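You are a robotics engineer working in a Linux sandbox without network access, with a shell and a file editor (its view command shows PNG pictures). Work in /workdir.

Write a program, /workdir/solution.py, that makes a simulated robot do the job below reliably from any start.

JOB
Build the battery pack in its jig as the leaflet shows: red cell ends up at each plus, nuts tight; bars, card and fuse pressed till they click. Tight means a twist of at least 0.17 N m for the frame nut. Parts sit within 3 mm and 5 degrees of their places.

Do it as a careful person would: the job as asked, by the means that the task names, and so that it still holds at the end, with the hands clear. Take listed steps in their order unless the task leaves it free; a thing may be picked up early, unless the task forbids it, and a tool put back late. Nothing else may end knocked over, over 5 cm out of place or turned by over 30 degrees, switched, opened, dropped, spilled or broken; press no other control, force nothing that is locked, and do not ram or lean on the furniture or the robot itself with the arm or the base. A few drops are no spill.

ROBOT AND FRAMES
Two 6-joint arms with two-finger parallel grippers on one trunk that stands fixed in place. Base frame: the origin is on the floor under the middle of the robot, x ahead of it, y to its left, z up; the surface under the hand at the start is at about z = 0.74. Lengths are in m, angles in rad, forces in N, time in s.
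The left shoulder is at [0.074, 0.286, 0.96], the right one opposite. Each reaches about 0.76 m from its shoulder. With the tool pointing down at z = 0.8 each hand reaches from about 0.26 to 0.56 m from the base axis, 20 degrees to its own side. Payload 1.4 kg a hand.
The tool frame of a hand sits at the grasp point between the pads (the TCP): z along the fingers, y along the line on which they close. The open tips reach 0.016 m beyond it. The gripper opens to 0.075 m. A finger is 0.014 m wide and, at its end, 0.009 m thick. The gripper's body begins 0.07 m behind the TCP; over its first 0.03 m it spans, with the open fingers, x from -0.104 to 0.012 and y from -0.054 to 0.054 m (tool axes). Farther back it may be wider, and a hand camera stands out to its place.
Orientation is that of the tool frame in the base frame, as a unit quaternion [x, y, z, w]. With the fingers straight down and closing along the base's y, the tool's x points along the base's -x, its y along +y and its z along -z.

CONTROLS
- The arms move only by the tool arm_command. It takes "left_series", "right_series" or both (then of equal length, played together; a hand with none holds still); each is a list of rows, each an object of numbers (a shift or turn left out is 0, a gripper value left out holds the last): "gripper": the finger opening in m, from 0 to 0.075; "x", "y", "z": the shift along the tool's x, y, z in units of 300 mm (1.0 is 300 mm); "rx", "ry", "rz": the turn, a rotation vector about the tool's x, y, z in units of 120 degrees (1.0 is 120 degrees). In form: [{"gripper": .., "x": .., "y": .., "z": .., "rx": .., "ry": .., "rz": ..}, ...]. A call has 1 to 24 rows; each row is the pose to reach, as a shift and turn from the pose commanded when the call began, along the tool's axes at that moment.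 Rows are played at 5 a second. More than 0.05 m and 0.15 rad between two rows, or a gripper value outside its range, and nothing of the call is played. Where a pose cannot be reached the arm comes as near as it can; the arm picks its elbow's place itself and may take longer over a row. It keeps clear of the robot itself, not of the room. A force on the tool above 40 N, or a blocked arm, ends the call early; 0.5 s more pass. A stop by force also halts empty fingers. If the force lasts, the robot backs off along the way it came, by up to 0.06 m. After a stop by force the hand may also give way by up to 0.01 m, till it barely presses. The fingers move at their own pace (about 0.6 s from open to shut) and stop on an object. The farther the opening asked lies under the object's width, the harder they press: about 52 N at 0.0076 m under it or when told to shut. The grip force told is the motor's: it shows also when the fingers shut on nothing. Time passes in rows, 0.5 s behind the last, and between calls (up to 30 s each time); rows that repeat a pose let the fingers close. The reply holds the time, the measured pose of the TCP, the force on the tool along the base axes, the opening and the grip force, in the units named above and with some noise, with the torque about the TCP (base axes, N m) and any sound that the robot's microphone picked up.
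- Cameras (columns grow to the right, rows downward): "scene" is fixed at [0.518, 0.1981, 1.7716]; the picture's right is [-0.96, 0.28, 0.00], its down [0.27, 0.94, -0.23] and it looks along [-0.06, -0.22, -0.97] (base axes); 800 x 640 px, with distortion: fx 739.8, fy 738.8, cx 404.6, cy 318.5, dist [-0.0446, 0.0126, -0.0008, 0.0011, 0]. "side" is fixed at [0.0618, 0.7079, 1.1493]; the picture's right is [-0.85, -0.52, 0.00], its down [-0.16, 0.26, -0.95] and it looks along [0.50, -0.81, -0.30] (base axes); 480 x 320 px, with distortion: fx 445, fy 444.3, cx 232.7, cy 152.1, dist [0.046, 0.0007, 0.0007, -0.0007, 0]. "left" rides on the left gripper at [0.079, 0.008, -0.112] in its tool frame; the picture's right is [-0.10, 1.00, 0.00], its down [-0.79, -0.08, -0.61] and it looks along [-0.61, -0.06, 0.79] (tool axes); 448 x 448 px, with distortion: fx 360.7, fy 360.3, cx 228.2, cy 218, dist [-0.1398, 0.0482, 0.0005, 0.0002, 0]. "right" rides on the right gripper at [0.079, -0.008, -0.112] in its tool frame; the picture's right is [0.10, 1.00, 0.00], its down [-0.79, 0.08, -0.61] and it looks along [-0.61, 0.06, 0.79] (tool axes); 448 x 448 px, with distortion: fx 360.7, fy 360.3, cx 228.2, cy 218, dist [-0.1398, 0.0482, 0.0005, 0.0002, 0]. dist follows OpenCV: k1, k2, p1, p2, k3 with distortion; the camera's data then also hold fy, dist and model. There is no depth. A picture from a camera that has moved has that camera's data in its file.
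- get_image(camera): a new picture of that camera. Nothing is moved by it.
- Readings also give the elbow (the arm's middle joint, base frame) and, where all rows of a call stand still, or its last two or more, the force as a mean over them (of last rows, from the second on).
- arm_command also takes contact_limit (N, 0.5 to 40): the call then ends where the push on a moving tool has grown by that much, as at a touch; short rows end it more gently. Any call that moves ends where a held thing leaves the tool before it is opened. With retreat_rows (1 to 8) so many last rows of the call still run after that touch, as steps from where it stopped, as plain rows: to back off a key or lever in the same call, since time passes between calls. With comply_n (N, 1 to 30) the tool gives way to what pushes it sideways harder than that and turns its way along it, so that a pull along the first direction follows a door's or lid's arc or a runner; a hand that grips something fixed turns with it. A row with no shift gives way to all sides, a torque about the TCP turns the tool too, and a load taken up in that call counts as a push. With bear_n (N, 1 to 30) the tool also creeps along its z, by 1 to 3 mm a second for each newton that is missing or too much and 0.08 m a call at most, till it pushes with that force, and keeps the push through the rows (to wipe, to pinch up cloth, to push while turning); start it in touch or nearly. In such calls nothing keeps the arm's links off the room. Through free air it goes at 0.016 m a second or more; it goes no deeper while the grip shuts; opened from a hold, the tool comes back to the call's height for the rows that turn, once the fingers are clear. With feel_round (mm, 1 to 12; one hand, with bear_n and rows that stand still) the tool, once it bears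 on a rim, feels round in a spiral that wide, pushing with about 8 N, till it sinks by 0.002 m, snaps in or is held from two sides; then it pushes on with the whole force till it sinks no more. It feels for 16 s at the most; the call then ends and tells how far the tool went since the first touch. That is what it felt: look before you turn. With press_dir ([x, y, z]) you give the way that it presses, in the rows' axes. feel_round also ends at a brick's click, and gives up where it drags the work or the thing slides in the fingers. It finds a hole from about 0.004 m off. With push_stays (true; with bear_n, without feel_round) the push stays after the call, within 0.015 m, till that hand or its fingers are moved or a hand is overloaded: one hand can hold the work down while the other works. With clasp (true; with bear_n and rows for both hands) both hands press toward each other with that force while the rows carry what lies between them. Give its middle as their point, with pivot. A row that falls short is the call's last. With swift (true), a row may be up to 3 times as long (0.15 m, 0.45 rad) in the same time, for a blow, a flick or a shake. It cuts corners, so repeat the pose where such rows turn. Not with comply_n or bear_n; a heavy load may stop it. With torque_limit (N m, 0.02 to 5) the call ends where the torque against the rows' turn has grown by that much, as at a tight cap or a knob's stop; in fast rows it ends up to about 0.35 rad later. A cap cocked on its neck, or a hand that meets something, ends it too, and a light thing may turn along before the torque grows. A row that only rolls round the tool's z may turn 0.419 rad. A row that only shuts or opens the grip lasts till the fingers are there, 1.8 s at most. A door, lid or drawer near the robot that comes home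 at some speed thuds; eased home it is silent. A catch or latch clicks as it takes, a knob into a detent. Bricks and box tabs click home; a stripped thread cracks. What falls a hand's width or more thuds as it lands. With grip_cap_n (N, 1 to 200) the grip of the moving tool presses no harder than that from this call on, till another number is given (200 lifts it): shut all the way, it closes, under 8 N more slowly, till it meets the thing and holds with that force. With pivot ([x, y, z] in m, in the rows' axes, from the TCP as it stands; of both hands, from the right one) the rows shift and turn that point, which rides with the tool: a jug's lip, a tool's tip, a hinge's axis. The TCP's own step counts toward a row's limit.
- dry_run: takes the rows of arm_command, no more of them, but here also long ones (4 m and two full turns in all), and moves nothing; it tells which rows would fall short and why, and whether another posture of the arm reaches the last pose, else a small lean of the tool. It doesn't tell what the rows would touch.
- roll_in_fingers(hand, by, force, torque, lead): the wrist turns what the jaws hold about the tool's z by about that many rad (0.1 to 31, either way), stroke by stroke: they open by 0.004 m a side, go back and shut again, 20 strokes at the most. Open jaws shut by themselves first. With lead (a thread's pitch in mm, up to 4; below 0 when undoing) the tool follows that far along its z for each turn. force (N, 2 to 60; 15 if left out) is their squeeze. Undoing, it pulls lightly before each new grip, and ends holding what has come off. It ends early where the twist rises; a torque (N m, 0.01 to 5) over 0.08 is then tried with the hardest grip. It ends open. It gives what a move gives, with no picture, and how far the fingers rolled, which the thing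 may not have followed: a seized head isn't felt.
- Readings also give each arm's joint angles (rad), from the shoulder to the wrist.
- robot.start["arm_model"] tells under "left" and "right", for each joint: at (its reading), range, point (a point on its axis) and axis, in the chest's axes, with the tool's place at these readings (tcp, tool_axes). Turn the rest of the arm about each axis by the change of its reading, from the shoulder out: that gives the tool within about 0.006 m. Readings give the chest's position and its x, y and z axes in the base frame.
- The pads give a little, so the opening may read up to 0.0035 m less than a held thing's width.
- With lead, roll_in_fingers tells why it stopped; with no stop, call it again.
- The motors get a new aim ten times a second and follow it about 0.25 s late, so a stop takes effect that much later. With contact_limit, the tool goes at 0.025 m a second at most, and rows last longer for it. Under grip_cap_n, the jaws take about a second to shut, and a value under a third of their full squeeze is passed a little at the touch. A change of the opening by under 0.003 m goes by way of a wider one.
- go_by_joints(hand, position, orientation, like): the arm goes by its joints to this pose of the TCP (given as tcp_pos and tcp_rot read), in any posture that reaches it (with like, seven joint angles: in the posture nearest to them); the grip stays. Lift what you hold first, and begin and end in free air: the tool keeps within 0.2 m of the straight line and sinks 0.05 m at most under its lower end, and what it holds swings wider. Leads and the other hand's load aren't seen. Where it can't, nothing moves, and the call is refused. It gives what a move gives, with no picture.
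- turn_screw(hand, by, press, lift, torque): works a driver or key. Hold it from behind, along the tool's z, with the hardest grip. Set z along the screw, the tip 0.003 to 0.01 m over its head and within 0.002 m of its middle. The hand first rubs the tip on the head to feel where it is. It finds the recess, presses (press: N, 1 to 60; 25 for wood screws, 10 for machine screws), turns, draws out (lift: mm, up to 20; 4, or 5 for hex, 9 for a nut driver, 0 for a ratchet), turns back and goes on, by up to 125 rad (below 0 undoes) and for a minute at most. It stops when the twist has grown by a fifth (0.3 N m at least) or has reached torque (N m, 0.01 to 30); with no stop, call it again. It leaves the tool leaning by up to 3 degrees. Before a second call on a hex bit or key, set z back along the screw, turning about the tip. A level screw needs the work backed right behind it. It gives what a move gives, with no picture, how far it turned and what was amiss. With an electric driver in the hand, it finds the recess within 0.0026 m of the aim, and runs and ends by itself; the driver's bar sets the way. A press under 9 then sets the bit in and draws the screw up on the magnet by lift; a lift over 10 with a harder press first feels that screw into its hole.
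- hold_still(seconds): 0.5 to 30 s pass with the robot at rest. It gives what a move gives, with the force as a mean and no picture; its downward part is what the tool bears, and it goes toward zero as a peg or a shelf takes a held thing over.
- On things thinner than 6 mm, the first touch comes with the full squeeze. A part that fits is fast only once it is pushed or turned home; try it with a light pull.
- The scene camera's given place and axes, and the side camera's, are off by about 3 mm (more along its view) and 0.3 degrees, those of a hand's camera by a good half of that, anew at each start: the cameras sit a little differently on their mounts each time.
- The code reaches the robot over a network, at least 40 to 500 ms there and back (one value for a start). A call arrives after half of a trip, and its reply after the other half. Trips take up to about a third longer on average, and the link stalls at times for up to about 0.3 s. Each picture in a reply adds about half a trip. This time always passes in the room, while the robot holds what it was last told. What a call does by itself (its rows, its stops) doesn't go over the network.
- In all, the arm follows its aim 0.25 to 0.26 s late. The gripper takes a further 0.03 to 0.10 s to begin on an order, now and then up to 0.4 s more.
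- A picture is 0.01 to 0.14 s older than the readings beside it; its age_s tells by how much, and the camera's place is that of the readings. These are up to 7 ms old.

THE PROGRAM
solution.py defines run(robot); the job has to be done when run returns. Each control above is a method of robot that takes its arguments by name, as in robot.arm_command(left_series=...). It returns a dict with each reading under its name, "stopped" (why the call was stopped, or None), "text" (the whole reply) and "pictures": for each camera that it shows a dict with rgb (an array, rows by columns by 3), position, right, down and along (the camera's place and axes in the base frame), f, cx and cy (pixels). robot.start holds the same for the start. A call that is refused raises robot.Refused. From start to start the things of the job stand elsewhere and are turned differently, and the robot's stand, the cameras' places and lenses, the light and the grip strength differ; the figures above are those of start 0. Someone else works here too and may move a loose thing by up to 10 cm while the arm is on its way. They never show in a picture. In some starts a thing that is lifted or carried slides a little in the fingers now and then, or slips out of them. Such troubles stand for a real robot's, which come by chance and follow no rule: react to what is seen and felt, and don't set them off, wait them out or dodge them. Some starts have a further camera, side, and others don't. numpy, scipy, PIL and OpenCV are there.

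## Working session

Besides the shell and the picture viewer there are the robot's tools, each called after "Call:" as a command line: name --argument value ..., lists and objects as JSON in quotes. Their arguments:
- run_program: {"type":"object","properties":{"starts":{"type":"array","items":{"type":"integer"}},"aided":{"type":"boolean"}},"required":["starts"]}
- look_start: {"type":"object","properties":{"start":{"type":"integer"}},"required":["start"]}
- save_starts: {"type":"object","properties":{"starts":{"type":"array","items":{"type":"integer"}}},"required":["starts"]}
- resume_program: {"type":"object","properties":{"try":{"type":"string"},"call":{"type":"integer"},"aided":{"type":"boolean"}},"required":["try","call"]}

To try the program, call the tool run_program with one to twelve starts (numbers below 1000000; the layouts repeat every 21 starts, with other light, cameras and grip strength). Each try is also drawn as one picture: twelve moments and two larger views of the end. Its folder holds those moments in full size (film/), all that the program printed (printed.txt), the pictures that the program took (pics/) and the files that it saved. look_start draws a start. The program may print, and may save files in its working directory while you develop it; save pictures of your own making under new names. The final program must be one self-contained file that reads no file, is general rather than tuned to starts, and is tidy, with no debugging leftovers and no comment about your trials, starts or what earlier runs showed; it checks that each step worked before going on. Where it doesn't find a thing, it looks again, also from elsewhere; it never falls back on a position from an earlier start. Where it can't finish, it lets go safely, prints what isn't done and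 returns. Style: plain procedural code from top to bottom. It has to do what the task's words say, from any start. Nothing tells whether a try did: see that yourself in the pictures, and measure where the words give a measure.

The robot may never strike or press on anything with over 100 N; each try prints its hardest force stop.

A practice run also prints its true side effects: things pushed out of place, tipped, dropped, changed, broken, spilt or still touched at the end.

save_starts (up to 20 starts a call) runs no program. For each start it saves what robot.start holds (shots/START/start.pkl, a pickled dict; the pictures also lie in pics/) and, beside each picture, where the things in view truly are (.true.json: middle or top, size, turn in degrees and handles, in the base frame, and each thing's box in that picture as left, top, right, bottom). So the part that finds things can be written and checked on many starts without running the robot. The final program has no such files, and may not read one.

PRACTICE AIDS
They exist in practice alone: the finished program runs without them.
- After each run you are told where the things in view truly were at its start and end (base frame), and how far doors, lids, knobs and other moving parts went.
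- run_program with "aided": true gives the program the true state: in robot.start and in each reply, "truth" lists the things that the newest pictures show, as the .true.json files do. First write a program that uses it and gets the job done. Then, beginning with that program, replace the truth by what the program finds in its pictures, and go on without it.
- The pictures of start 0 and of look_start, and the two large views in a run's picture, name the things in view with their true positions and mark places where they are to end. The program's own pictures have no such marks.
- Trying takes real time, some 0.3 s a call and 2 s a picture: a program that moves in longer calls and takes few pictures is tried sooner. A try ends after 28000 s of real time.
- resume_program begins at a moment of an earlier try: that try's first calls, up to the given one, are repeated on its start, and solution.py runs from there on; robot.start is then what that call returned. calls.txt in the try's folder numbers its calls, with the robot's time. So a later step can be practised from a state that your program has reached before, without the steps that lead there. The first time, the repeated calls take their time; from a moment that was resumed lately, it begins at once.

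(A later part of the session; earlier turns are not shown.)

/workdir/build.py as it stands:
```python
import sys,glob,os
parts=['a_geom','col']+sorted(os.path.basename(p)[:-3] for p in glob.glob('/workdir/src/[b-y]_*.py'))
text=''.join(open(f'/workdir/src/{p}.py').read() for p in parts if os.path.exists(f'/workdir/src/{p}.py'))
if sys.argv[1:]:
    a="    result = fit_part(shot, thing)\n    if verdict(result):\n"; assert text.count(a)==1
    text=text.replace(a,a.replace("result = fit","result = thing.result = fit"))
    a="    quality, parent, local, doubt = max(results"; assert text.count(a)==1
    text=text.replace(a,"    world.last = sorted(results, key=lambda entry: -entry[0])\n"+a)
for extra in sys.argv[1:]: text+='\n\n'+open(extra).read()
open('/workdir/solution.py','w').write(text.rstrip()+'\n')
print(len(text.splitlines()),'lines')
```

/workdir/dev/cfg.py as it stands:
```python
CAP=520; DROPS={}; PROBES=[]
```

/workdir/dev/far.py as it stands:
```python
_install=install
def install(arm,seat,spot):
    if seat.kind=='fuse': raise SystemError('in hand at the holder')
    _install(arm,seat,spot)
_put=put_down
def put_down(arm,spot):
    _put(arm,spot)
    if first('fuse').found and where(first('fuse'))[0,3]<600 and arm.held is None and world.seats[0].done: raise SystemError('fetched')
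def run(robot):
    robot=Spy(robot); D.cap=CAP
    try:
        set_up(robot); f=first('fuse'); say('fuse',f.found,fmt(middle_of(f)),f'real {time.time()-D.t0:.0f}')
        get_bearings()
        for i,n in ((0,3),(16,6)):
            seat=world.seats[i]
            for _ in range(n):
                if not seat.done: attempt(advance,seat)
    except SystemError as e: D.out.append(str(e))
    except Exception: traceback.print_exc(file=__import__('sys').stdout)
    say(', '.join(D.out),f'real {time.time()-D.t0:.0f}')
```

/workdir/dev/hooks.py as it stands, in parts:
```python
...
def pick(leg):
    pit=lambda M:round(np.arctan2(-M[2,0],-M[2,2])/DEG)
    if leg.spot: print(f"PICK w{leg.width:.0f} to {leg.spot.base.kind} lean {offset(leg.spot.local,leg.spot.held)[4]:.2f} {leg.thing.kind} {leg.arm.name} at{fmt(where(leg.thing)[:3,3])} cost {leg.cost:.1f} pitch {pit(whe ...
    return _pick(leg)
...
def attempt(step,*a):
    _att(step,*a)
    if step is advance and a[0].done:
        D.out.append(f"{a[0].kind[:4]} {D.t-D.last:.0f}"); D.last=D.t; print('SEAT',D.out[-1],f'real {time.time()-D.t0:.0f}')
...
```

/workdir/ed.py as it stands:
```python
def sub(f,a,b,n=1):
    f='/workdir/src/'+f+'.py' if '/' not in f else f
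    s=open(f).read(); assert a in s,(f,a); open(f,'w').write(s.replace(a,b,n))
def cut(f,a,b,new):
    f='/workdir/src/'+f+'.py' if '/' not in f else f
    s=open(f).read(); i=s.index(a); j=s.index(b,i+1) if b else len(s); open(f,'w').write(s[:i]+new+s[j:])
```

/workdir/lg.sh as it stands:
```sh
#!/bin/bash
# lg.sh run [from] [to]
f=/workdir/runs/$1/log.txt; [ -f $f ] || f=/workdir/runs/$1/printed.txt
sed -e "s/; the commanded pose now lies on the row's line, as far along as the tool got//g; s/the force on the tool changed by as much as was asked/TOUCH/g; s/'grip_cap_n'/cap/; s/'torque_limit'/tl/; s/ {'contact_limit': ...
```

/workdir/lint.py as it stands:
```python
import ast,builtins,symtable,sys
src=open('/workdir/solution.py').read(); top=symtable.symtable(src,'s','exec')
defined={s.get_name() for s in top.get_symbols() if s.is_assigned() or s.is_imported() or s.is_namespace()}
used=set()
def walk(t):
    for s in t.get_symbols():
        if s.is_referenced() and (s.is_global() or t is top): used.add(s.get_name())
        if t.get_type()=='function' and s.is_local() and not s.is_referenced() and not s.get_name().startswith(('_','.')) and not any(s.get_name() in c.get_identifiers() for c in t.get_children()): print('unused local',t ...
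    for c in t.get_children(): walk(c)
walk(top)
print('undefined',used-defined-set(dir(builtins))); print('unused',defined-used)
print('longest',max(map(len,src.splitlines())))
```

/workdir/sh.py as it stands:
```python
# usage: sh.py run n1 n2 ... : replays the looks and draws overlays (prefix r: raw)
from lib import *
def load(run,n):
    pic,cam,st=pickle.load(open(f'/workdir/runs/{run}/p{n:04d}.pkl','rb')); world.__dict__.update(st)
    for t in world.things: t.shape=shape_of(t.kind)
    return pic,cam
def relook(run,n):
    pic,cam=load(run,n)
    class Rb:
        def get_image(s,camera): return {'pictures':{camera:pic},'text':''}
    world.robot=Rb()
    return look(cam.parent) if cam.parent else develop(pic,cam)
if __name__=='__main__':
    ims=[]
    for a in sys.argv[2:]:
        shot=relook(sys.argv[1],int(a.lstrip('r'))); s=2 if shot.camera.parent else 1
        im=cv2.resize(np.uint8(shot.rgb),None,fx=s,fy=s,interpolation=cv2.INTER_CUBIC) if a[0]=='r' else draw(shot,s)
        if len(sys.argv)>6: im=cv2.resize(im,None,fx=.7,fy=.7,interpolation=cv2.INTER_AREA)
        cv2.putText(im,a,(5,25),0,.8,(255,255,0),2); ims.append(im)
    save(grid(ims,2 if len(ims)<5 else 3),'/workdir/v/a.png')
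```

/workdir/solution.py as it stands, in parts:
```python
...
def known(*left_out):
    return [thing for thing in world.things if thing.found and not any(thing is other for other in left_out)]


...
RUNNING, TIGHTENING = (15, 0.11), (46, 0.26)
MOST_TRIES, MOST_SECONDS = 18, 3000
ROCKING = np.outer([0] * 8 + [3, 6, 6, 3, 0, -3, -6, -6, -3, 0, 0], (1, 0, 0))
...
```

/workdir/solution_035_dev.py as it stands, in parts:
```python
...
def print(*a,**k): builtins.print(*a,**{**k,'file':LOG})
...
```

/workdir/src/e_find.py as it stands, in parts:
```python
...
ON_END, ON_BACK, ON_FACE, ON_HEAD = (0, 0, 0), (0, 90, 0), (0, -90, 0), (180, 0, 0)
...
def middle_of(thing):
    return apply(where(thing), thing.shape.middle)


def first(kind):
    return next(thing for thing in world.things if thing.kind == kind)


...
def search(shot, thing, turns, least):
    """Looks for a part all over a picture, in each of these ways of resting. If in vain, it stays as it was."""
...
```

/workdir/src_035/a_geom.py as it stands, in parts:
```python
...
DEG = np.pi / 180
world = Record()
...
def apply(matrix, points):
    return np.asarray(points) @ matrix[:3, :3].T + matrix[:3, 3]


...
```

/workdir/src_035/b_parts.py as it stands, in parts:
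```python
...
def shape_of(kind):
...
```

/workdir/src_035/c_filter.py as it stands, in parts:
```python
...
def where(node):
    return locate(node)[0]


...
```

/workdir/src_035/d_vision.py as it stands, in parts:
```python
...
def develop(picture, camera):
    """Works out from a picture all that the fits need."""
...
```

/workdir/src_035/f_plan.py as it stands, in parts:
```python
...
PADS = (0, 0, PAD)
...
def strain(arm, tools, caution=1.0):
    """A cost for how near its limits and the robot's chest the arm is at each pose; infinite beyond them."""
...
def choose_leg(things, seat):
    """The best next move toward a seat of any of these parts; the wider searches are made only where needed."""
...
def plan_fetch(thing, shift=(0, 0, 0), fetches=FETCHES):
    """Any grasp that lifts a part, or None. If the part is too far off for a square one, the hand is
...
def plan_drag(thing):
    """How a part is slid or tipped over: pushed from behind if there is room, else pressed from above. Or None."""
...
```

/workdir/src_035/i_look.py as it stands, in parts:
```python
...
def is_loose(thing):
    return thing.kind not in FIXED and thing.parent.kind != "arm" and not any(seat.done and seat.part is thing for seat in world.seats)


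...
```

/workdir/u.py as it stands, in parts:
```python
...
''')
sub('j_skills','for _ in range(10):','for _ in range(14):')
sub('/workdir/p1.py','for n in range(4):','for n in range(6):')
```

```bash
cd /workdir && cat > t12.py <<'EOF'
from sh import *
pit=lambda M:round(np.arctan2(-M[2,0],-M[2,2])/DEG)
yaw=lambda M:round(np.arctan2(M[0,1],M[1,1])/-DEG)
def prep(run):
    f=f'/workdir/v/{run}.pkl'
    if os.path.exists(f):
        world.__dict__.update(pickle.load(open(f,'rb')))
        for t in world.things: t.shape=shape_of(t.kind)
        return
    fs=sorted(int(f[-8:-4]) for f in glob.glob(f'/workdir/runs/{run}/p*.pkl'))
    log=open(f'/workdir/runs/{run}/log.txt').read().split('SEAT hold')[0]; n=max(int(l.split()[0]) for l in log.split('\n') if ' look ' in l)
    pic,_=load(run,fs[0]); load(run,n); shot=develop(pic,world.scene); t=first('fuse')
    h=first('holder'); t.found=False; t.not_at=[]; search(shot,t,[ON_BACK],1)
    world.strangers=world.strangers*0+np.where(world.leaflets>0,world.strangers,0)
    left=[o for o in world.things if is_loose(o) and o is not t and o is not h]
    for s in world.seats[1:-1]:
        o=next(o for o in left if o.kind==s.kind); left=[q for q in left if q is not o]; o.parent,o.local=h,s.local
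    shapes=[o.__dict__.pop('shape') for o in world.things]
    for o in world.things: o.__dict__.pop('grips',None); o.__dict__.pop('result',None)
    pickle.dump({k:v for k,v in world.__dict__.items() if k not in('robot','last','faults')},open(f,'wb'))
    for o,s in zip(world.things,shapes): o.shape=s
if __name__=='__main__':
  for run in sys.argv[1:]:
    prep(run); t=first('fuse'); s=world.seats[-1]
    for _ in range(2):
        t0=time.time(); print(run,t.found,middle_of(t),end=' ')
        p=choose_leg([t],s)
        if p: print('PICK',p.arm.name,p.cost,pit(where(t)@p.grip),p.spot.base.kind); break
        w=plan_fetch(t)
        if w: M=where(t)@w.grip; print('FETCH',w.roll,w.skew,w.arm.name,pit(M),yaw(M),apply(w.hold,PADS),w.opening,strain(w.arm,M),M[:3,2]); break
        w=plan_drag(t)
        if not w: print('none'); break
        M=where(t)@w.tool; print('DRAG',w.pressed,w.arm.name,w.shift,pit(M),yaw(M),M[:3,2],strain(w.arm,M)); break
EOF
export OMP_NUM_THREADS=1; (timeout 60 python -u t12.py 036_start{381,318,3} > v/r1.txt 2>&1 & timeout 60 python -u t12.py 036_start{24,45,66} > v/r2.txt 2>&1; wait); cat v/r1.txt v/r2.txt; sed -n 25,120p src/c_filter.py
```

```text
036_start381 True [ 749.89 -294.18  744.74] FETCH 0 0.3 right 45 3 [-7.6  0.  26. ] 47.0 1.6373488428800573 [ 0.71  0.03 -0.71]
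036_start318 True [ 723.71 -320.78  741.54] PICK right 25.722446 45 node
036_start3 True [ 734.34 -269.51  746.94] PICK right 31.947695 45 node
036_start24 True [ 732.91 -286.21  742.23] PICK right 34.989143 45 node
036_start45 True [ 728.81 -329.79  742.78] none
036_start66 True [ 746.29 -303.38  742.24] PICK right 26.325176 45 node

def link_moves(arm, joints):
    """How each link is moved from its place in the arm's model, for one or many sets of joint angles."""
    links = [np.eye(4)]
    for axis, point, angles in zip(arm.axes, arm.points, np.moveaxis(joints - arm.at, -1, 0)[..., None, None]):
        twist = np.vstack([np.c_[np.cross(np.eye(3), axis), np.cross(point, axis)], np.zeros(4)])
        links.append(links[-1] @ (np.eye(4) + np.sin(angles) * twist + (1 - np.cos(angles)) * (twist @ twist)))
    return links


def tool_at(arm, joints):
    return link_moves(arm, joints)[-1] @ arm.tool


def motions_at(arm, joints):
    """The motion that each joint gives the tool, column by column."""
    return np.transpose([adjoint(link) @ np.r_[np.cross(point, axis), axis]
                         for link, axis, point in zip(link_moves(arm, joints), arm.axes, arm.points)])


def bends(arm, tools):
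    """The angles between the links that bring the tool to each of these poses."""
    shoulder, upper, fore, neck = arm.links
    x, y, height = np.moveaxis(tools[..., :3, :3] @ arm.wrist + tools[..., :3, 3] - arm.foot, -1, 0)
    swing = np.arctan2(y, x)
    cos, sin = np.cos(swing)[..., None], np.sin(swing)[..., None]
    outward = cos * tools[..., 0, :3] + sin * tools[..., 1, :3]
    sideways = cos * tools[..., 1, :3] - sin * tools[..., 0, :3]
    lean = np.arctan2(outward[..., 2], -tools[..., 2, 2])
    hinge = np.cos(lean)[..., None] * outward + np.sin(lean)[..., None] * tools[..., 2, :3]
    out, up = np.hypot(x, y) - shoulder - neck * np.sin(lean), height + neck * np.cos(lean)
    elbow = np.arccos(np.clip((out ** 2 + up ** 2 - upper ** 2 - fore ** 2) / (2 * upper * fore), -1, 1))
    lift = np.arctan2(out, up) - np.arctan2(fore * np.sin(elbow), upper + fore * np.cos(elbow))
    return np.stack([swing, lift, elbow, np.pi - lean - lift - elbow, np.arcsin(np.clip(sideways[..., 2], -1, 1)),
                     np.arctan2(hinge[..., 1], -hinge[..., 0])], -1)


def joints_for(arm, tools):
    return arm.at + arm.signs * (bends(arm, tools) - arm.bends)


def read_pose(reply, name):
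    return pose(1000 * np.array(reply[name + "_tcp_pos"]), Rotation.from_quat(reply[name + "_tcp_rot"]).as_rotvec())


def camera_pose(picture):
    return pose_of_axes([picture["right"], picture["down"], picture["along"]], 1000 * np.array(picture["position"]))


def add_arm(name, side, start):
    model = start["arm_model"][name]
    used = [i for i, axis in enumerate(model["axis"]) if any(axis)]
    chest = pose_of_axes(start["chest axes"], 1000 * np.array(start["chest position"]))
    axes = np.array(model["axis"])[used] @ chest[:3, :3].T
    points = apply(chest, 1000 * np.array(model["point"])[used])
    tool = chest @ pose_of_axes(model["tool_axes"], 1000 * np.array(model["tcp"]))
    wrist = points[5] + axes[5] * ((points[4] - points[5]) @ axes[5])
    arm = Record(name=name, kind="arm", side=side, axes=axes / length(axes)[:, None], points=points, tool=tool,
                 at=np.array(model["at"])[used], limits=np.array(model["range"])[used].T,
                 foot=np.r_[points[0, :2], points[1, 2]], wrist=apply(np.linalg.inv(tool), wrist),
                 links=(length((points[1] - points[0])[:2]), *length(np.diff([*points[1:4], wrist], axis=0))),
                 read=read_pose(start, name), gap=1000 * start[name + "_finger_gap"], slot=new_slot(18), held=None,
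                 failures=[])
    arm.bends = bends(arm, tool)
    arm.signs = np.sign(np.diag(bends(arm, tool_at(arm, arm.at + 0.01 * np.eye(6))) - arm.bends))
    usual = pointing_down((400, side * 100, 820))
    arm.usual = joints_for(arm, usual)
    world.spread[arm.slot, arm.slot] = np.diag(np.repeat([0.045, 0.012, PLAY], 6) ** 2)
    arm.base = add_node(None, pose(arm.foot), [25] * 3 + [0.02] * 3)
    arm.mount = np.linalg.inv(arm.read) @ camera_pose(start["pictures"][name])
    arm.camera = add_node(arm, arm.mount, [2] * 3 + [0.004] * 3, balance=None)
    slope = (np.linalg.inv(adjoint(usual)) @ locate_hand(arm, usual)[1])[:3]
    correct(slope, np.zeros(3), 8.0 ** 2 * np.eye(3), 1e3 * np.eye(3))
    return arm


# ---------------------------------------------------------------- the filter
# A node is a pose on a parent: the table, a hand or another part. An arm has an offset, a gain
# and some play at each joint, which tell where its hand truly is when it is read somewhere.

STATES = 192
PLAY = 0.003


def new_slot(size):
    world.used += size
    return slice(world.used - size, world.used)


def add_node(parent, local, doubt, kind="node", **fields):
    node = Record(slot=new_slot(6), kind=kind, **fields)
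    world.nodes.append(node)
    settle(node, parent, local, doubt)
    return node
```

```bash
cd /workdir && python - <<'EOF'
from ed import *
sub('j_skills','MOST_TRIES, MOST_SECONDS = 18, 3000','MOST_TRIES, MOST_SECONDS = 18, 2700')
sub('/workdir/dev/far.py','''        for i,n in ((0,3),(16,6)):
''','''        for i,n in ((0,3),(1,0),(16,5)):
            if i==1:
                t=max((o for o in known() if o.kind=='plus cell'),key=lambda o:where(o)[0,3]); leg=choose_leg([t],world.seats[1])
                if leg: attempt(lambda:(pick(leg),install(leg.arm,world.seats[1],leg.spot) if leg.spot.base.kind=='holder' else _put(leg.arm,leg.spot)))
''')
EOF
echo 'CAP=350; DROPS={}; PROBES=[]' > dev/cfg.py && python build.py dev/hooks.py dev/cfg.py dev/far.py && python -m py_compile solution.py
```

```text
2461 lines
```

Call:
run_program --starts '[381,3,24,66,87]' --aided true

```text
start 381: the program ran to its end; ended at 154 s after 82 calls; force stops 0; side effects: none; picture: runs/037_start381/film.png
truly, at the start (base frame, m): 
truly, at the end (base frame, m): 
fuse True [750.2 -294.0 741.9] real 29
hold 85, fetched real 175

start 3: the program ran to its end; ended at 183 s after 87 calls; force stops 0; side effects: none; picture: runs/037_start3/film.png
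truly, at the start (base frame, m): 
truly, at the end (base frame, m): 
fuse True [734.3 -269.6 746.1] real 31
hold 106, fetched real 205

start 24: the program ran to its end; ended at 167 s after 81 calls; force stops 0; side effects: none; picture: runs/037_start24/film.png
truly, at the start (base frame, m): 
truly, at the end (base frame, m): 
fuse True [732.4 -286.1 742.6] real 30
hold 90, fetched real 189

start 66: the program ran to its end; ended at 191 s after 101 calls; force stops 0; side effects: none; picture: runs/037_start66/film.png
truly, at the start (base frame, m): 
truly, at the end (base frame, m): 
fuse True [745.0 -302.7 741.7] real 31
hold 110, fetched real 233

start 87: the program ran to its end; ended at 162 s after 86 calls; force stops 0; side effects: none; picture: runs/037_start87/film.png
truly, at the start (base frame, m): 
truly, at the end (base frame, m): 
fuse True [739.2 -293.9 737.7] real 21
hold 87, fetched real 173
```

```bash
cd /workdir; for s in 381 3 24 66 87; do echo == $s; W=170 ./lg.sh 037_start$s | awk '/SEAT hold/{f=1} f' | awk '!/^  [0-9]+ / || /gap2[5-9]|gap3[0-2]/' | grep -v "AIM\|in?" | awk '/^PICK.*fuse|^FETCH|^DRAG/{g=1} g' | head -9; done; python build.py; python lint.py | tail -3; grep -n "world.last\|\.result\|D\.\|debug\|TODO" solution.py; sed -n 1,30p solution.py; grep -c "#" solution.py; grep -n "#" solution.py | cut -c1-170
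```

```text
== 381
PICK w28 to node lean 0.00 fuse right at[763.9 -288.8 744.8] cost 25.6 pitch 45/45 pad[7.6 0 26.0]
  72 t136 r n3 d[0.0 0 0] got[1.8 -1.0 0.6] F[-1.1 0.7 0] gap27.9  
  73 t137 r n4 d[-0.2 0.5 39.5] got[-1.8 0.3 34.3] F[-0.2 1.3 -0.1] gap27.9  
PUT fuse [327.6 -273.3 744.7]
  74 t143 r n24 d[-418.1 63.0 30.2] got[-418.5 65.5 32.7] F[-0.7 -0.5 1.4] gap27.9  
  75 t145 r n4 d[0.0 0.2 -52.9] got[-0.1 -0.2 -53.2] F[1.2 0.8 1.0] gap27.9  
      SLID fuse 1.4
  77 t147 r n3 d[-2.1 -0.5 -14.2] got[-1.9 -1.6 -13.2] F[-0.2 0.9 -0.1] gap27.9  
  78 t150 r n11 d[0.0 0.1 -13.1] got[0.0 -0.8 -11.0] F[0.5 0.5 -1.3] gap27.9 TOUCH TOUCH
== 3
PICK w28 to node lean 0.00 fuse right at[748.8 -265.1 747.9] cost 28.0 pitch 45/45 pad[7.6 0 26.0]
  77 t163 r n3 d[0.0 0 0] got[1.0 -0.2 -0.5] F[-0.8 0.1 0.8] gap27.6  
  78 t164 r n4 d[-0.2 0.3 39.6] got[0.2 0.5 35.8] F[-2.2 0.3 -0.5] gap27.6  
PUT fuse [327.6 -253.3 747.8]
  79 t171 r n24 d[-405.6 53.3 17.7] got[-406.9 55.1 19.7] F[-0.2 -1.0 1.5] gap27.6  
  80 t172 r n3 d[-0.1 0.2 -40.2] got[2.0 -0.3 -40.4] F[0.0 0.2 2.1] gap27.6  
  82 t174 r n3 d[-2.8 -1.7 -12.7] got[-1.6 -2.0 -13.7] F[0.7 -0.1 -1.2] gap27.6  
  83 t178 r n10 d[0 0 -13.0] got[-0.7 -1.5 -10.0] F[0.1 1.4 0.3] gap27.6 TOUCH TOUCH
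  84 t180 r n3 d[0.0 0 -2.9] got[0.2 0.1 -0.2] F[0.0 -0.3 0.5] gap27.6 {'contact_limit': 7} TOUCH TOUCH
== 24
PICK w28 to node lean 0.00 fuse right at[747.2 -282.0 742.6] cost 26.9 pitch 45/45 pad[7.6 0 26.0]
  71 t148 r n3 d[0.0 0 0] got[0.0 0.6 0.1] F[-1.7 0.4 1.1] gap27.7  
  72 t150 r n4 d[-0.7 0.3 40.0] got[-1.4 0.5 34.8] F[0.2 -0.7 -1.6] gap27.7  
PUT fuse [330.8 -389.2 742.6]
  73 t156 r n23 d[-400.4 -124.6 -15.7] got[-402.0 -125.3 -12.8] F[-0.3 0.5 1.9] gap27.7  
  75 t158 r n3 d[-2.9 0.9 -11.1] got[-2.1 0.4 -9.5] F[0.7 0 1.2] gap27.7  
  76 t161 r n11 d[0.0 -0.4 -13.0] got[0.5 1.7 -11.3] F[-0.2 -0.9 0.8] gap27.7 TOUCH TOUCH
  77 t162 r n2 d[0.0 0 -1.7] got[0.0 0.1 -0.3] F[-0.9 0.3 5.3] gap27.7 {'contact_limit': 7} 
      lower fuse [0.7 -0.4 12.6] -> [1.2 1.9 1.3][0.5 -0.6 0.2]
== 66
PICK w28 to node lean 0.00 fuse right at[760.1 -298.5 742.6] cost 26.3 pitch 45/45 pad[7.6 0 26.0]
  91 t172 r n3 d[0.0 0 0] got[-1.1 1.2 0] F[1.6 0.2 -0.1] gap27.4  
  92 t174 r n4 d[-0.5 0 39.8] got[-1.1 -1.1 36.9] F[-2.8 0.3 -1.2] gap27.4  
PUT fuse [327.6 -273.3 742.6]
  93 t180 r n24 d[-413.6 66.6 27.0] got[-414.0 67.7 29.6] F[-0.2 -0.2 0.1] gap27.4  
  94 t181 r n4 d[0.1 0.4 -52.4] got[1.0 1.4 -52.3] F[-0.1 -1.0 -0.1] gap27.4  
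      SLID fuse 6.0
  96 t184 r n4 d[-11.6 8.8 -14.4] got[-10.1 7.5 -14.8] F[-1.4 -1.6 0.2] gap27.4  
  97 t186 r n10 d[0 0.2 -13.0] got[0.0 -2.0 -11.7] F[-2.3 1.1 4.5] gap27.4 
== 87
PICK w28 to node lean 0.00 fuse right at[754.3 -289.7 740.0] cost 30.0 pitch 45/45 pad[7.6 0 26.0]
  78 t146 r n3 d[0.0 0 0] got[0.3 0.4 0.6] F[1.9 -0.8 0.4] gap27.5  
  79 t148 r n4 d[-0.4 0.3 39.9] got[-0.9 0 35.0] F[-1.7 -0.4 -0.9] gap27.5  
PUT fuse [350.8 -389.2 740.0]
  80 t153 r n23 d[-389.6 -112.0 -15.0] got[-390.6 -113.7 -12.9] F[-0.1 -0.1 1.2] gap27.5  
  82 t156 r n3 d[-2.6 1.1 -12.4] got[-2.1 3.0 -10.5] F[-0.6 0.6 1.0] gap27.5  
  83 t158 r n10 d[-0.1 -0.3 -13.0] got[1.1 -1.0 -12.4] F[-0.8 0.7 -0.2] gap27.5 
      lower fuse [0.3 2.0 13.1] -> [1.3 1.4 0.7][0.4 -0.3 0]
hold 87, fetched real 173
2308 lines
"""Builds the battery pack in its jig, step by step as the leaflet shows.

Every part has a small edge-and-colour model. One Kalman filter holds the poses of the parts
together with the errors of the arms and cameras, and each picture updates it. A planner picks
the hand and the grasp for each part, by way of the table where one grasp will not do.
Lengths are in mm and angles in rad, unless a name says otherwise.
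"""
from functools import cache
from itertools import product
from types import SimpleNamespace as Record

import cv2
import numpy as np
from scipy.optimize import linprog
from scipy.spatial.transform import Rotation

cv2.setNumThreads(1)
DEG = np.pi / 180
world = Record()


class Trouble(Exception):
    """A step did not work out."""


# ---------------------------------------------------------------- poses

def pose(at=(0, 0, 0), turn=(0, 0, 0)):
    matrix = np.eye(4)
    matrix[:3, :3] = cv2.Rodrigues(np.array(turn, float))[0]
46
26:# ---------------------------------------------------------------- poses
83:# For each colour: the line of tints that it takes on in shade, sheen and reflections, the
84:# width of that line, and how well it fits a spot that the light has washed out.
96:# ---------------------------------------------------------------- the parts
97:# A part is made of boxes and upright rods; x is its depth, y its length, z = 0 its underside.
98:# Very thin ones are prints and hole rims.
251:# ---------------------------------------------------------------- the arms
253:# A finger as it looks: cross-sections in the tool frame, with the far edge x, the thickness and z, and its outline.
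257:# A finger as it touches things: a stack of blocks, each from which x to which, how thick, and from which z to which.
261:# The hand's body, motor, boom and camera, each as eight corners.
350:# ---------------------------------------------------------------- the filter
351:# A node is a pose on a parent: the table, a hand or another part. An arm has an offset, a gain
352:# and some play at each joint, which tell where its hand truly is when it is read somewhere.
451:# ---------------------------------------------------------------- pictures
556:# ---------------------------------------------------------------- fitting parts to a picture
731:# ---------------------------------------------------------------- following the parts
799:# ---------------------------------------------------------------- the table from above
876:# ---------------------------------------------------------------- finding a part anew
880:# The ways in which each kind may lie, the usual one first.
928:    # A part that went astray may lie on top of any other.
1001:        # A nut has much the same outline however it lies.
1016:                # It may have toppled against the cells, or flat onto the holder.
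1028:            # From afar, an empty pocket is much like the end of a cell.
1069:                # Bare wood has much the same tint as the fuse, and the bare table as the card.
1079:# ---------------------------------------------------------------- grasps
1089:# For each kind: the axis that the fingers close along, the width there, and where the pads
1090:# may lie along the other level axis and along z, the best first. Thin parts are held poorly by their faces.
1129:# The corners of a hand that come nearest to the table.
1207:# ---------------------------------------------------------------- planning a part's way
1209:# What it costs to take a part anew, and to go on from a stand in the rack.
1211:# How a thin part may lean as it goes into a slot, which leaves the hand more room.
1213:# How far a hand is rolled and how far askew it comes, try by try, to fetch a part.
1236:        # A hand that slants backward gives way too much to push the fuse in.
1498:# ---------------------------------------------------------------- moving
1501:STIFFNESS = 1000 * np.array([400, 400, 400, 20, 18, 9])  # of the joints, in N mm a rad
1618:        # A long load may tip in the fingers.
1705:# ---------------------------------------------------------------- the leaflet
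1734:# ---------------------------------------------------------------- looking
1884:# ---------------------------------------------------------------- handling a part
1887:# Where to aim, try by try, across and along the holder.
1889:# A slanting hand slides ahead as it touches, so a thin part is aimed short of its slot.
1892:# The path on which the holder is slid over the jig's rim.
1895:# The squeeze (N) and the twist (N m) with which a nut is run down, and with which it is tightened.
1971:    # A part that has not turned between the fingers is held askew.
2036:    # A cell's foot can be seen only while it is above its neighbours, and a long part may have tipped.
2211:        # A slanting hand gives way ahead as it presses.
python3.13: can't open file '/workdir/lint.py': [Errno 2] No such file or directory
```

```bash
cd /workdir && python -m py_compile solution.py && python - <<'EOF'
import builtins,symtable
src=open('/workdir/solution.py').read(); top=symtable.symtable(src,'s','exec')
defined={s.get_name() for s in top.get_symbols() if s.is_assigned() or s.is_imported() or s.is_namespace()}
used=set()
def walk(t):
    for s in t.get_symbols():
        if s.is_referenced() and (s.is_global() or t is top): used.add(s.get_name())
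    for c in t.get_children(): walk(c)
walk(top)
print('undefined',used-defined-set(dir(builtins)),'open(' in src,'pickle' in src,'truth' in src)
EOF
grep -n "print(" solution.py; cp solution.py solution_final_038.py; md5sum solution.py
```

```text
undefined set() False False False
170:def is_print(solid):
217:    if solid.round and not is_print(solid):
237:                margin = 1.5 * (is_print(other) and not is_print(solid))
246:                  solids=[s for s in solids if not is_print(s)],
247:                  corners=[c for c, s in zip(corners, solids) if not is_print(s)],
2223:    print(trouble)
2306:        print(trouble)
2308:    print("Not done: " + ", ".join(left) if left else "The battery pack is built.")
92ea1a9c82fd308e948373c75c95f00e  solution.py
```

Call:
run_program --starts '[399,401,402,403,407,410,412,413,415,416,417,418]'

```text
start 399: the program ran to its end; ended at 1150 s after 698 calls; force stops 0; side effects: none; picture: runs/038_start399/film.png
truly, at the start (base frame, m): 
truly, at the end (base frame, m): lower cell frame middle [0.42, -0.079, 0.796], turned -90.0 degrees; lithium cell middle [0.433, -0.024, 0.788], turned 16.0 degrees; lithium cell middle [0.432, -0.113, 0.788], turned -59.0 degrees; lithium cell middle [0.433, -0.069, 0.788], turned -15.0 degrees; lithium cell middle [0.432, -0.158, 0.788], turned -15.0 degrees; lithium cell middle [0.433, -0.001, 0.788], turned 46.0 degrees; lithium cell middle [0.432, -0.091, 0.788], turned -59.0 degrees; lithium cell middle [0.433, -0.046, 0.788], turned 0.0 degrees; lithium cell middle [0.433, -0.136, 0.788], turned 0.0 degrees; upper cell frame middle [0.433, -0.08, 0.819], turned -90.0 degrees; frame nut middle [0.432, -0.187, 0.834], turned -26.0 degrees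; frame nut middle [0.433, 0.029, 0.834], turned 17.0 degrees; red link bar middle [0.433, -0.013, 0.83], turned -91.0 degrees; yellow link bar middle [0.433, -0.08, 0.83], turned 90.0 degrees; blue link bar middle [0.432, -0.147, 0.83], turned -90.0 degrees; protection card middle [0.401, -0.114, 0.776], turned -91.0 degrees
the frame slipped out of the fingers
The battery pack is built.

start 401: the program ran to its end; ended at 1332 s after 851 calls; force stops 0; side effects: none; picture: runs/038_start401/film.png
truly, at the start (base frame, m): 
truly, at the end (base frame, m): lower cell frame middle [0.371, 0.07, 0.796], turned -90.0 degrees; lithium cell middle [0.384, 0.148, 0.788], turned 168.0 degrees; lithium cell middle [0.384, 0.059, 0.788], turned -75.0 degrees; lithium cell middle [0.384, 0.081, 0.788], turned -30.0 degrees; lithium cell middle [0.384, -0.009, 0.788], turned -45.0 degrees; lithium cell middle [0.384, 0.126, 0.788], turned 17.0 degrees; lithium cell middle [0.384, 0.036, 0.788], turned -84.0 degrees; lithium cell middle [0.384, 0.103, 0.788], turned -30.0 degrees; lithium cell middle [0.384, 0.014, 0.788], turned -15.0 degrees; upper cell frame middle [0.384, 0.07, 0.819], turned -90.0 degrees; frame nut middle [0.384, 0.178, 0.834], turned 87.0 degrees; frame nut middle [0.384, -0.038, 0.834], turned 0.0 degrees; red link bar middle [0.384, 0.137, 0.83], turned 90.0 degrees; yellow link bar middle [0.384, 0.07, 0.83], turned -90.0 degrees; blue link bar middle [0.384, 0.003, 0.83], turned 89.0 degrees; protection card middle [0.352, 0.035, 0.776], turned -91.0 degrees
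the minus cell does not go into its place
The battery pack is built.

start 402: the program ran to its end; ended at 1231 s after 663 calls; force stops 0; side effects: none; picture: runs/038_start402/film.png
truly, at the start (base frame, m): 
truly, at the end (base frame, m): lower cell frame middle [0.371, -0.079, 0.796], turned -90.0 degrees; lithium cell middle [0.384, -0.023, 0.788], turned -14.0 degrees; lithium cell middle [0.384, -0.09, 0.788], turned -17.0 degrees; lithium cell middle [0.384, -0.068, 0.788], turned -14.0 degrees; lithium cell middle [0.384, -0.158, 0.788], turned -14.0 degrees; lithium cell middle [0.384, -0.001, 0.788], turned -61.0 degrees; lithium cell middle [0.384, -0.113, 0.788], turned -52.0 degrees; lithium cell middle [0.384, -0.045, 0.788], turned -30.0 degrees; lithium cell middle [0.384, -0.135, 0.788], turned 1.0 degrees; upper cell frame middle [0.384, -0.079, 0.819], turned -90.0 degrees; frame nut middle [0.384, 0.029, 0.834], turned 127.0 degrees; frame nut middle [0.384, -0.187, 0.834], turned 106.0 degrees; red link bar middle [0.384, -0.012, 0.83], turned 89.0 degrees; yellow link bar middle [0.384, -0.079, 0.83], turned -90.0 degrees; blue link bar middle [0.384, -0.146, 0.83], turned 90.0 degrees; protection card middle [0.352, -0.114, 0.776], turned -90.0 degrees
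The battery pack is built.

start 403: the program ran to its end; ended at 1157 s after 693 calls; force stops 0; side effects: none; picture: runs/038_start403/film.png
truly, at the start (base frame, m): 
truly, at the end (base frame, m): lower cell frame middle [0.371, -0.029, 0.796], turned -90.0 degrees; lithium cell middle [0.384, 0.027, 0.788], turned 8.0 degrees; lithium cell middle [0.384, -0.063, 0.788], turned 134.0 degrees; lithium cell middle [0.384, -0.018, 0.788], turned -12.0 degrees; lithium cell middle [0.384, -0.108, 0.788], turned -31.0 degrees; lithium cell middle [0.384, 0.049, 0.788], turned 0.0 degrees; lithium cell middle [0.384, -0.04, 0.788], turned -44.0 degrees; lithium cell middle [0.384, 0.005, 0.788], turned -14.0 degrees; lithium cell middle [0.383, -0.085, 0.788], turned -12.0 degrees; upper cell frame middle [0.384, -0.029, 0.819], turned -90.0 degrees; frame nut middle [0.384, 0.079, 0.834], turned -98.0 degrees; frame nut middle [0.384, -0.137, 0.834], turned -33.0 degrees; red link bar middle [0.384, 0.038, 0.83], turned 90.0 degrees; yellow link bar middle [0.384, -0.029, 0.83], turned 90.0 degrees; blue link bar middle [0.384, -0.096, 0.83], turned -90.0 degrees; protection card middle [0.352, -0.064, 0.776], turned -90.0 degrees
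The battery pack is built.

start 407: the program ran to its end; ended at 1259 s after 734 calls; force stops 0; side effects: none; picture: runs/038_start407/film.png
truly, at the start (base frame, m): 
truly, at the end (base frame, m): lower cell frame middle [0.321, -0.131, 0.796], turned -90.0 degrees; lithium cell middle [0.333, -0.075, 0.788], turned -15.0 degrees; lithium cell middle [0.333, -0.164, 0.788], turned -29.0 degrees; lithium cell middle [0.333, -0.119, 0.788], turned -15.0 degrees; lithium cell middle [0.333, -0.209, 0.788], turned -15.0 degrees; lithium cell middle [0.334, -0.052, 0.788], turned -48.0 degrees; lithium cell middle [0.333, -0.142, 0.788], turned -90.0 degrees; lithium cell middle [0.334, -0.097, 0.788], turned -15.0 degrees; lithium cell middle [0.333, -0.187, 0.788], turned 0.0 degrees; upper cell frame middle [0.333, -0.131, 0.819], turned -90.0 degrees; frame nut middle [0.334, -0.023, 0.834], turned -153.0 degrees; frame nut middle [0.333, -0.239, 0.834], turned 63.0 degrees; red link bar middle [0.334, -0.063, 0.83], turned -90.0 degrees; yellow link bar middle [0.333, -0.131, 0.83], turned 90.0 degrees; blue link bar middle [0.333, -0.198, 0.83], turned 90.0 degrees; protection card middle [0.302, -0.166, 0.776], turned -90.0 degrees
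The battery pack is built.

start 410: the program ran to its end; ended at 1277 s after 718 calls; force stops 0; side effects: none; picture: runs/038_start410/film.png
truly, at the start (base frame, m): 
truly, at the end (base frame, m): lower cell frame middle [0.37, -0.03, 0.796], turned -90.0 degrees; lithium cell middle [0.384, 0.049, 0.788], turned -133.0 degrees; lithium cell middle [0.383, -0.041, 0.788], turned -75.0 degrees; lithium cell middle [0.384, -0.018, 0.788], turned -15.0 degrees; lithium cell middle [0.383, -0.108, 0.788], turned -31.0 degrees; lithium cell middle [0.384, 0.026, 0.788], turned -168.0 degrees; lithium cell middle [0.383, -0.063, 0.788], turned -77.0 degrees; lithium cell middle [0.384, 0.004, 0.788], turned -15.0 degrees; lithium cell middle [0.383, -0.086, 0.788], turned -15.0 degrees; upper cell frame middle [0.383, -0.03, 0.819], turned -90.0 degrees; frame nut middle [0.383, -0.138, 0.834], turned -147.0 degrees; frame nut middle [0.384, 0.078, 0.834], turned 134.0 degrees; red link bar middle [0.383, 0.038, 0.83], turned -90.0 degrees; yellow link bar middle [0.383, -0.03, 0.83], turned -91.0 degrees; blue link bar middle [0.383, -0.097, 0.83], turned 89.0 degrees; protection card middle [0.351, -0.064, 0.776], turned -90.0 degrees
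the fuse is not fast in its place
the fuse is not fast in its place
The battery pack is built.

start 412: the program ran to its end; ended at 1121 s after 648 calls; force stops 0; side effects: none; picture: runs/038_start412/film.png
truly, at the start (base frame, m): 
truly, at the end (base frame, m): lower cell frame middle [0.37, -0.129, 0.796], turned -90.0 degrees; lithium cell middle [0.384, -0.073, 0.788], turned -172.0 degrees; lithium cell middle [0.383, -0.163, 0.788], turned -105.0 degrees; lithium cell middle [0.383, -0.118, 0.788], turned -15.0 degrees; lithium cell middle [0.383, -0.207, 0.788], turned -15.0 degrees; lithium cell middle [0.384, -0.051, 0.788], turned -178.0 degrees; lithium cell middle [0.383, -0.141, 0.788], turned 112.0 degrees; lithium cell middle [0.384, -0.096, 0.788], turned 0.0 degrees; lithium cell middle [0.383, -0.185, 0.788], turned 0.0 degrees; upper cell frame middle [0.383, -0.129, 0.819], turned -90.0 degrees; frame nut middle [0.384, -0.021, 0.834], turned 116.0 degrees; frame nut middle [0.383, -0.237, 0.834], turned -16.0 degrees; red link bar middle [0.384, -0.062, 0.83], turned -90.0 degrees; yellow link bar middle [0.383, -0.129, 0.83], turned 90.0 degrees; blue link bar middle [0.383, -0.197, 0.83], turned 89.0 degrees; protection card middle [0.351, -0.164, 0.776], turned -91.0 degrees
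The battery pack is built.

start 413: the program ran to its end; ended at 1535 s after 843 calls; force stops 0; side effects: none; picture: runs/038_start413/film.png
truly, at the start (base frame, m): 
truly, at the end (base frame, m): lower cell frame middle [0.321, -0.129, 0.796], turned -90.0 degrees; lithium cell middle [0.333, -0.073, 0.788], turned -15.0 degrees; lithium cell middle [0.333, -0.163, 0.788], turned -15.0 degrees; lithium cell middle [0.333, -0.095, 0.788], turned -15.0 degrees; lithium cell middle [0.333, -0.207, 0.788], turned -15.0 degrees; lithium cell middle [0.334, -0.051, 0.788], turned 120.0 degrees; lithium cell middle [0.334, -0.141, 0.788], turned -45.0 degrees; lithium cell middle [0.334, -0.118, 0.788], turned -29.0 degrees; lithium cell middle [0.333, -0.185, 0.788], turned 0.0 degrees; upper cell frame middle [0.334, -0.129, 0.819], turned -90.0 degrees; frame nut middle [0.333, -0.237, 0.834], turned 100.0 degrees; frame nut middle [0.334, -0.021, 0.834], turned -88.0 degrees; red link bar middle [0.334, -0.062, 0.83], turned 90.0 degrees; yellow link bar middle [0.334, -0.129, 0.83], turned -90.0 degrees; blue link bar middle [0.333, -0.196, 0.83], turned -90.0 degrees; protection card middle [0.302, -0.164, 0.776], turned -90.0 degrees
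the holder slipped out of the fingers
the yellow bar slipped out of the fingers
the fuse slipped out of the fingers
The battery pack is built.

start 415: the program ran to its end; ended at 1338 s after 683 calls; force stops 0; side effects: none; picture: runs/038_start415/film.png
truly, at the start (base frame, m): 
truly, at the end (base frame, m): lower cell frame middle [0.371, 0.069, 0.796], turned -90.0 degrees; lithium cell middle [0.384, 0.148, 0.788], turned -150.0 degrees; lithium cell middle [0.384, 0.058, 0.788], turned -75.0 degrees; lithium cell middle [0.384, 0.081, 0.788], turned -30.0 degrees; lithium cell middle [0.384, -0.009, 0.788], turned -149.0 degrees; lithium cell middle [0.384, 0.125, 0.788], turned -27.0 degrees; lithium cell middle [0.384, 0.035, 0.788], turned -148.0 degrees; lithium cell middle [0.384, 0.103, 0.788], turned -30.0 degrees; lithium cell middle [0.384, 0.013, 0.788], turned -15.0 degrees; upper cell frame middle [0.384, 0.069, 0.819], turned -90.0 degrees; frame nut middle [0.384, 0.177, 0.834], turned -139.0 degrees; frame nut middle [0.384, -0.039, 0.834], turned 111.0 degrees; red link bar middle [0.384, 0.136, 0.83], turned 89.0 degrees; yellow link bar middle [0.384, 0.069, 0.83], turned 91.0 degrees; blue link bar middle [0.384, 0.002, 0.83], turned -90.0 degrees; protection card middle [0.352, 0.034, 0.776], turned -90.0 degrees
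The battery pack is built.

start 416: the program ran to its end; ended at 1227 s after 705 calls; force stops 0; side effects: none; picture: runs/038_start416/film.png
truly, at the start (base frame, m): 
truly, at the end (base frame, m): lower cell frame middle [0.371, 0.021, 0.796], turned -90.0 degrees; lithium cell middle [0.384, 0.077, 0.788], turned 148.0 degrees; lithium cell middle [0.384, -0.013, 0.788], turned 79.0 degrees; lithium cell middle [0.384, 0.032, 0.788], turned -32.0 degrees; lithium cell middle [0.384, -0.058, 0.788], turned -29.0 degrees; lithium cell middle [0.384, 0.099, 0.788], turned 23.0 degrees; lithium cell middle [0.384, 0.009, 0.788], turned 160.0 degrees; lithium cell middle [0.384, 0.055, 0.788], turned -33.0 degrees; lithium cell middle [0.384, -0.035, 0.788], turned -14.0 degrees; upper cell frame middle [0.384, 0.021, 0.819], turned -90.0 degrees; frame nut middle [0.384, -0.087, 0.834], turned 151.0 degrees; frame nut middle [0.384, 0.129, 0.834], turned 46.0 degrees; red link bar middle [0.384, 0.088, 0.83], turned -90.0 degrees; yellow link bar middle [0.384, 0.021, 0.83], turned 90.0 degrees; blue link bar middle [0.384, -0.047, 0.83], turned -90.0 degrees; protection card middle [0.352, -0.014, 0.776], turned -90.0 degrees
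the minus cell slipped out of the fingers
The battery pack is built.

start 417: the program ran to its end; ended at 1160 s after 734 calls; force stops 0; side effects: none; picture: runs/038_start417/film.png
truly, at the start (base frame, m): 
truly, at the end (base frame, m): lower cell frame middle [0.421, -0.029, 0.796], turned -90.0 degrees; lithium cell middle [0.434, 0.027, 0.788], turned -3.0 degrees; lithium cell middle [0.434, -0.063, 0.788], turned 150.0 degrees; lithium cell middle [0.434, -0.018, 0.788], turned -14.0 degrees; lithium cell middle [0.434, -0.108, 0.788], turned -14.0 degrees; lithium cell middle [0.434, 0.049, 0.788], turned 1.0 degrees; lithium cell middle [0.434, -0.041, 0.788], turned -90.0 degrees; lithium cell middle [0.434, 0.004, 0.788], turned -14.0 degrees; lithium cell middle [0.434, -0.085, 0.788], turned 0.0 degrees; upper cell frame middle [0.434, -0.03, 0.819], turned -90.0 degrees; frame nut middle [0.434, 0.079, 0.834], turned -42.0 degrees; frame nut middle [0.434, -0.137, 0.834], turned -19.0 degrees; red link bar middle [0.434, 0.038, 0.83], turned -90.0 degrees; yellow link bar middle [0.434, -0.03, 0.83], turned -90.0 degrees; blue link bar middle [0.434, -0.097, 0.83], turned 90.0 degrees; protection card middle [0.402, -0.064, 0.776], turned -91.0 degrees
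The battery pack is built.

start 418: the program ran to its end; ended at 1157 s after 705 calls; force stops 0; side effects: none; picture: runs/038_start418/film.png
truly, at the start (base frame, m): 
truly, at the end (base frame, m): lower cell frame middle [0.371, -0.08, 0.796], turned -90.0 degrees; lithium cell middle [0.384, -0.002, 0.788], turned 145.0 degrees; lithium cell middle [0.384, -0.092, 0.788], turned 16.0 degrees; lithium cell middle [0.384, -0.046, 0.788], turned -15.0 degrees; lithium cell middle [0.384, -0.158, 0.788], turned -14.0 degrees; lithium cell middle [0.384, -0.114, 0.788], turned 168.0 degrees; lithium cell middle [0.384, -0.024, 0.788], turned 80.0 degrees; lithium cell middle [0.384, -0.069, 0.788], turned -15.0 degrees; lithium cell middle [0.384, -0.136, 0.788], turned 1.0 degrees; upper cell frame middle [0.384, -0.08, 0.819], turned -90.0 degrees; frame nut middle [0.384, 0.028, 0.834], turned -156.0 degrees; frame nut middle [0.384, -0.188, 0.834], turned -96.0 degrees; red link bar middle [0.384, -0.013, 0.83], turned -90.0 degrees; yellow link bar middle [0.384, -0.08, 0.83], turned -90.0 degrees; blue link bar middle [0.384, -0.147, 0.83], turned -90.0 degrees; protection card middle [0.352, -0.115, 0.776], turned -90.0 degrees
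the plus cell slipped out of the fingers
the fuse is not fast in its place
The battery pack is built.
```

```bash
cd /workdir; md5sum solution.py; ls runs/038_start399; ls runs/038_start399/pics | wc -l; ls runs/038_start399/pics | tail -6; cat $(ls runs/038_start399/pics/*scene*.json | tail -1) | head -c 700; echo; grep -n -i "torque\|twist" runs/038_start399/calls.txt | tail -4 | cut -c1-400; tail -5 runs/038_start399/calls.txt | cut -c1-300
cat > t13.py <<'EOF'
import glob,cv2,numpy as np,os
ims=[]
for d in sorted(glob.glob('runs/038_start*')):
    f=sorted([p for p in glob.glob(d+'/pics/*.png') if 'left' in p or 'right' in p],key=lambda p:int(os.path.basename(p).split('_')[0]))[-1]
    im=cv2.resize(cv2.imread(f),(400,400),interpolation=cv2.INTER_AREA); cv2.putText(im,d[-3:]+' '+os.path.basename(f),(5,20),0,.6,(0,255,255),2); ims.append(im)
cv2.imwrite('v/fuses.png',np.vstack([np.hstack(ims[k:k+4]) for k in (0,4,8)]))
EOF
python t13.py
```

```text
92ea1a9c82fd308e948373c75c95f00e  solution.py
calls.txt
film
film.png
pics
printed.txt
solution.py
388
731_right.json
731_right.png
738_right.json
738_right.png
742_right.json
742_right.png
{"position": [0.228, -0.2185, 1.8461], "right": [0.3307, -0.9437, 0.0], "down": [-0.9174, -0.3215, -0.2343], "along": [0.2212, 0.0775, -0.9722], "f": 719.0, "cx": 404.6, "cy": 318.5, "fy": 717.9, "dist": [-0.0446, 0.0126, -0.0008, 0.0011, 0], "model": "radial", "age_s": 0.023}
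694 1141.5 s arm_command
695 1142.9 s arm_command
696 1144.0 s arm_command
697 1144.1 s get_image
698 1149.6 s arm_command
```

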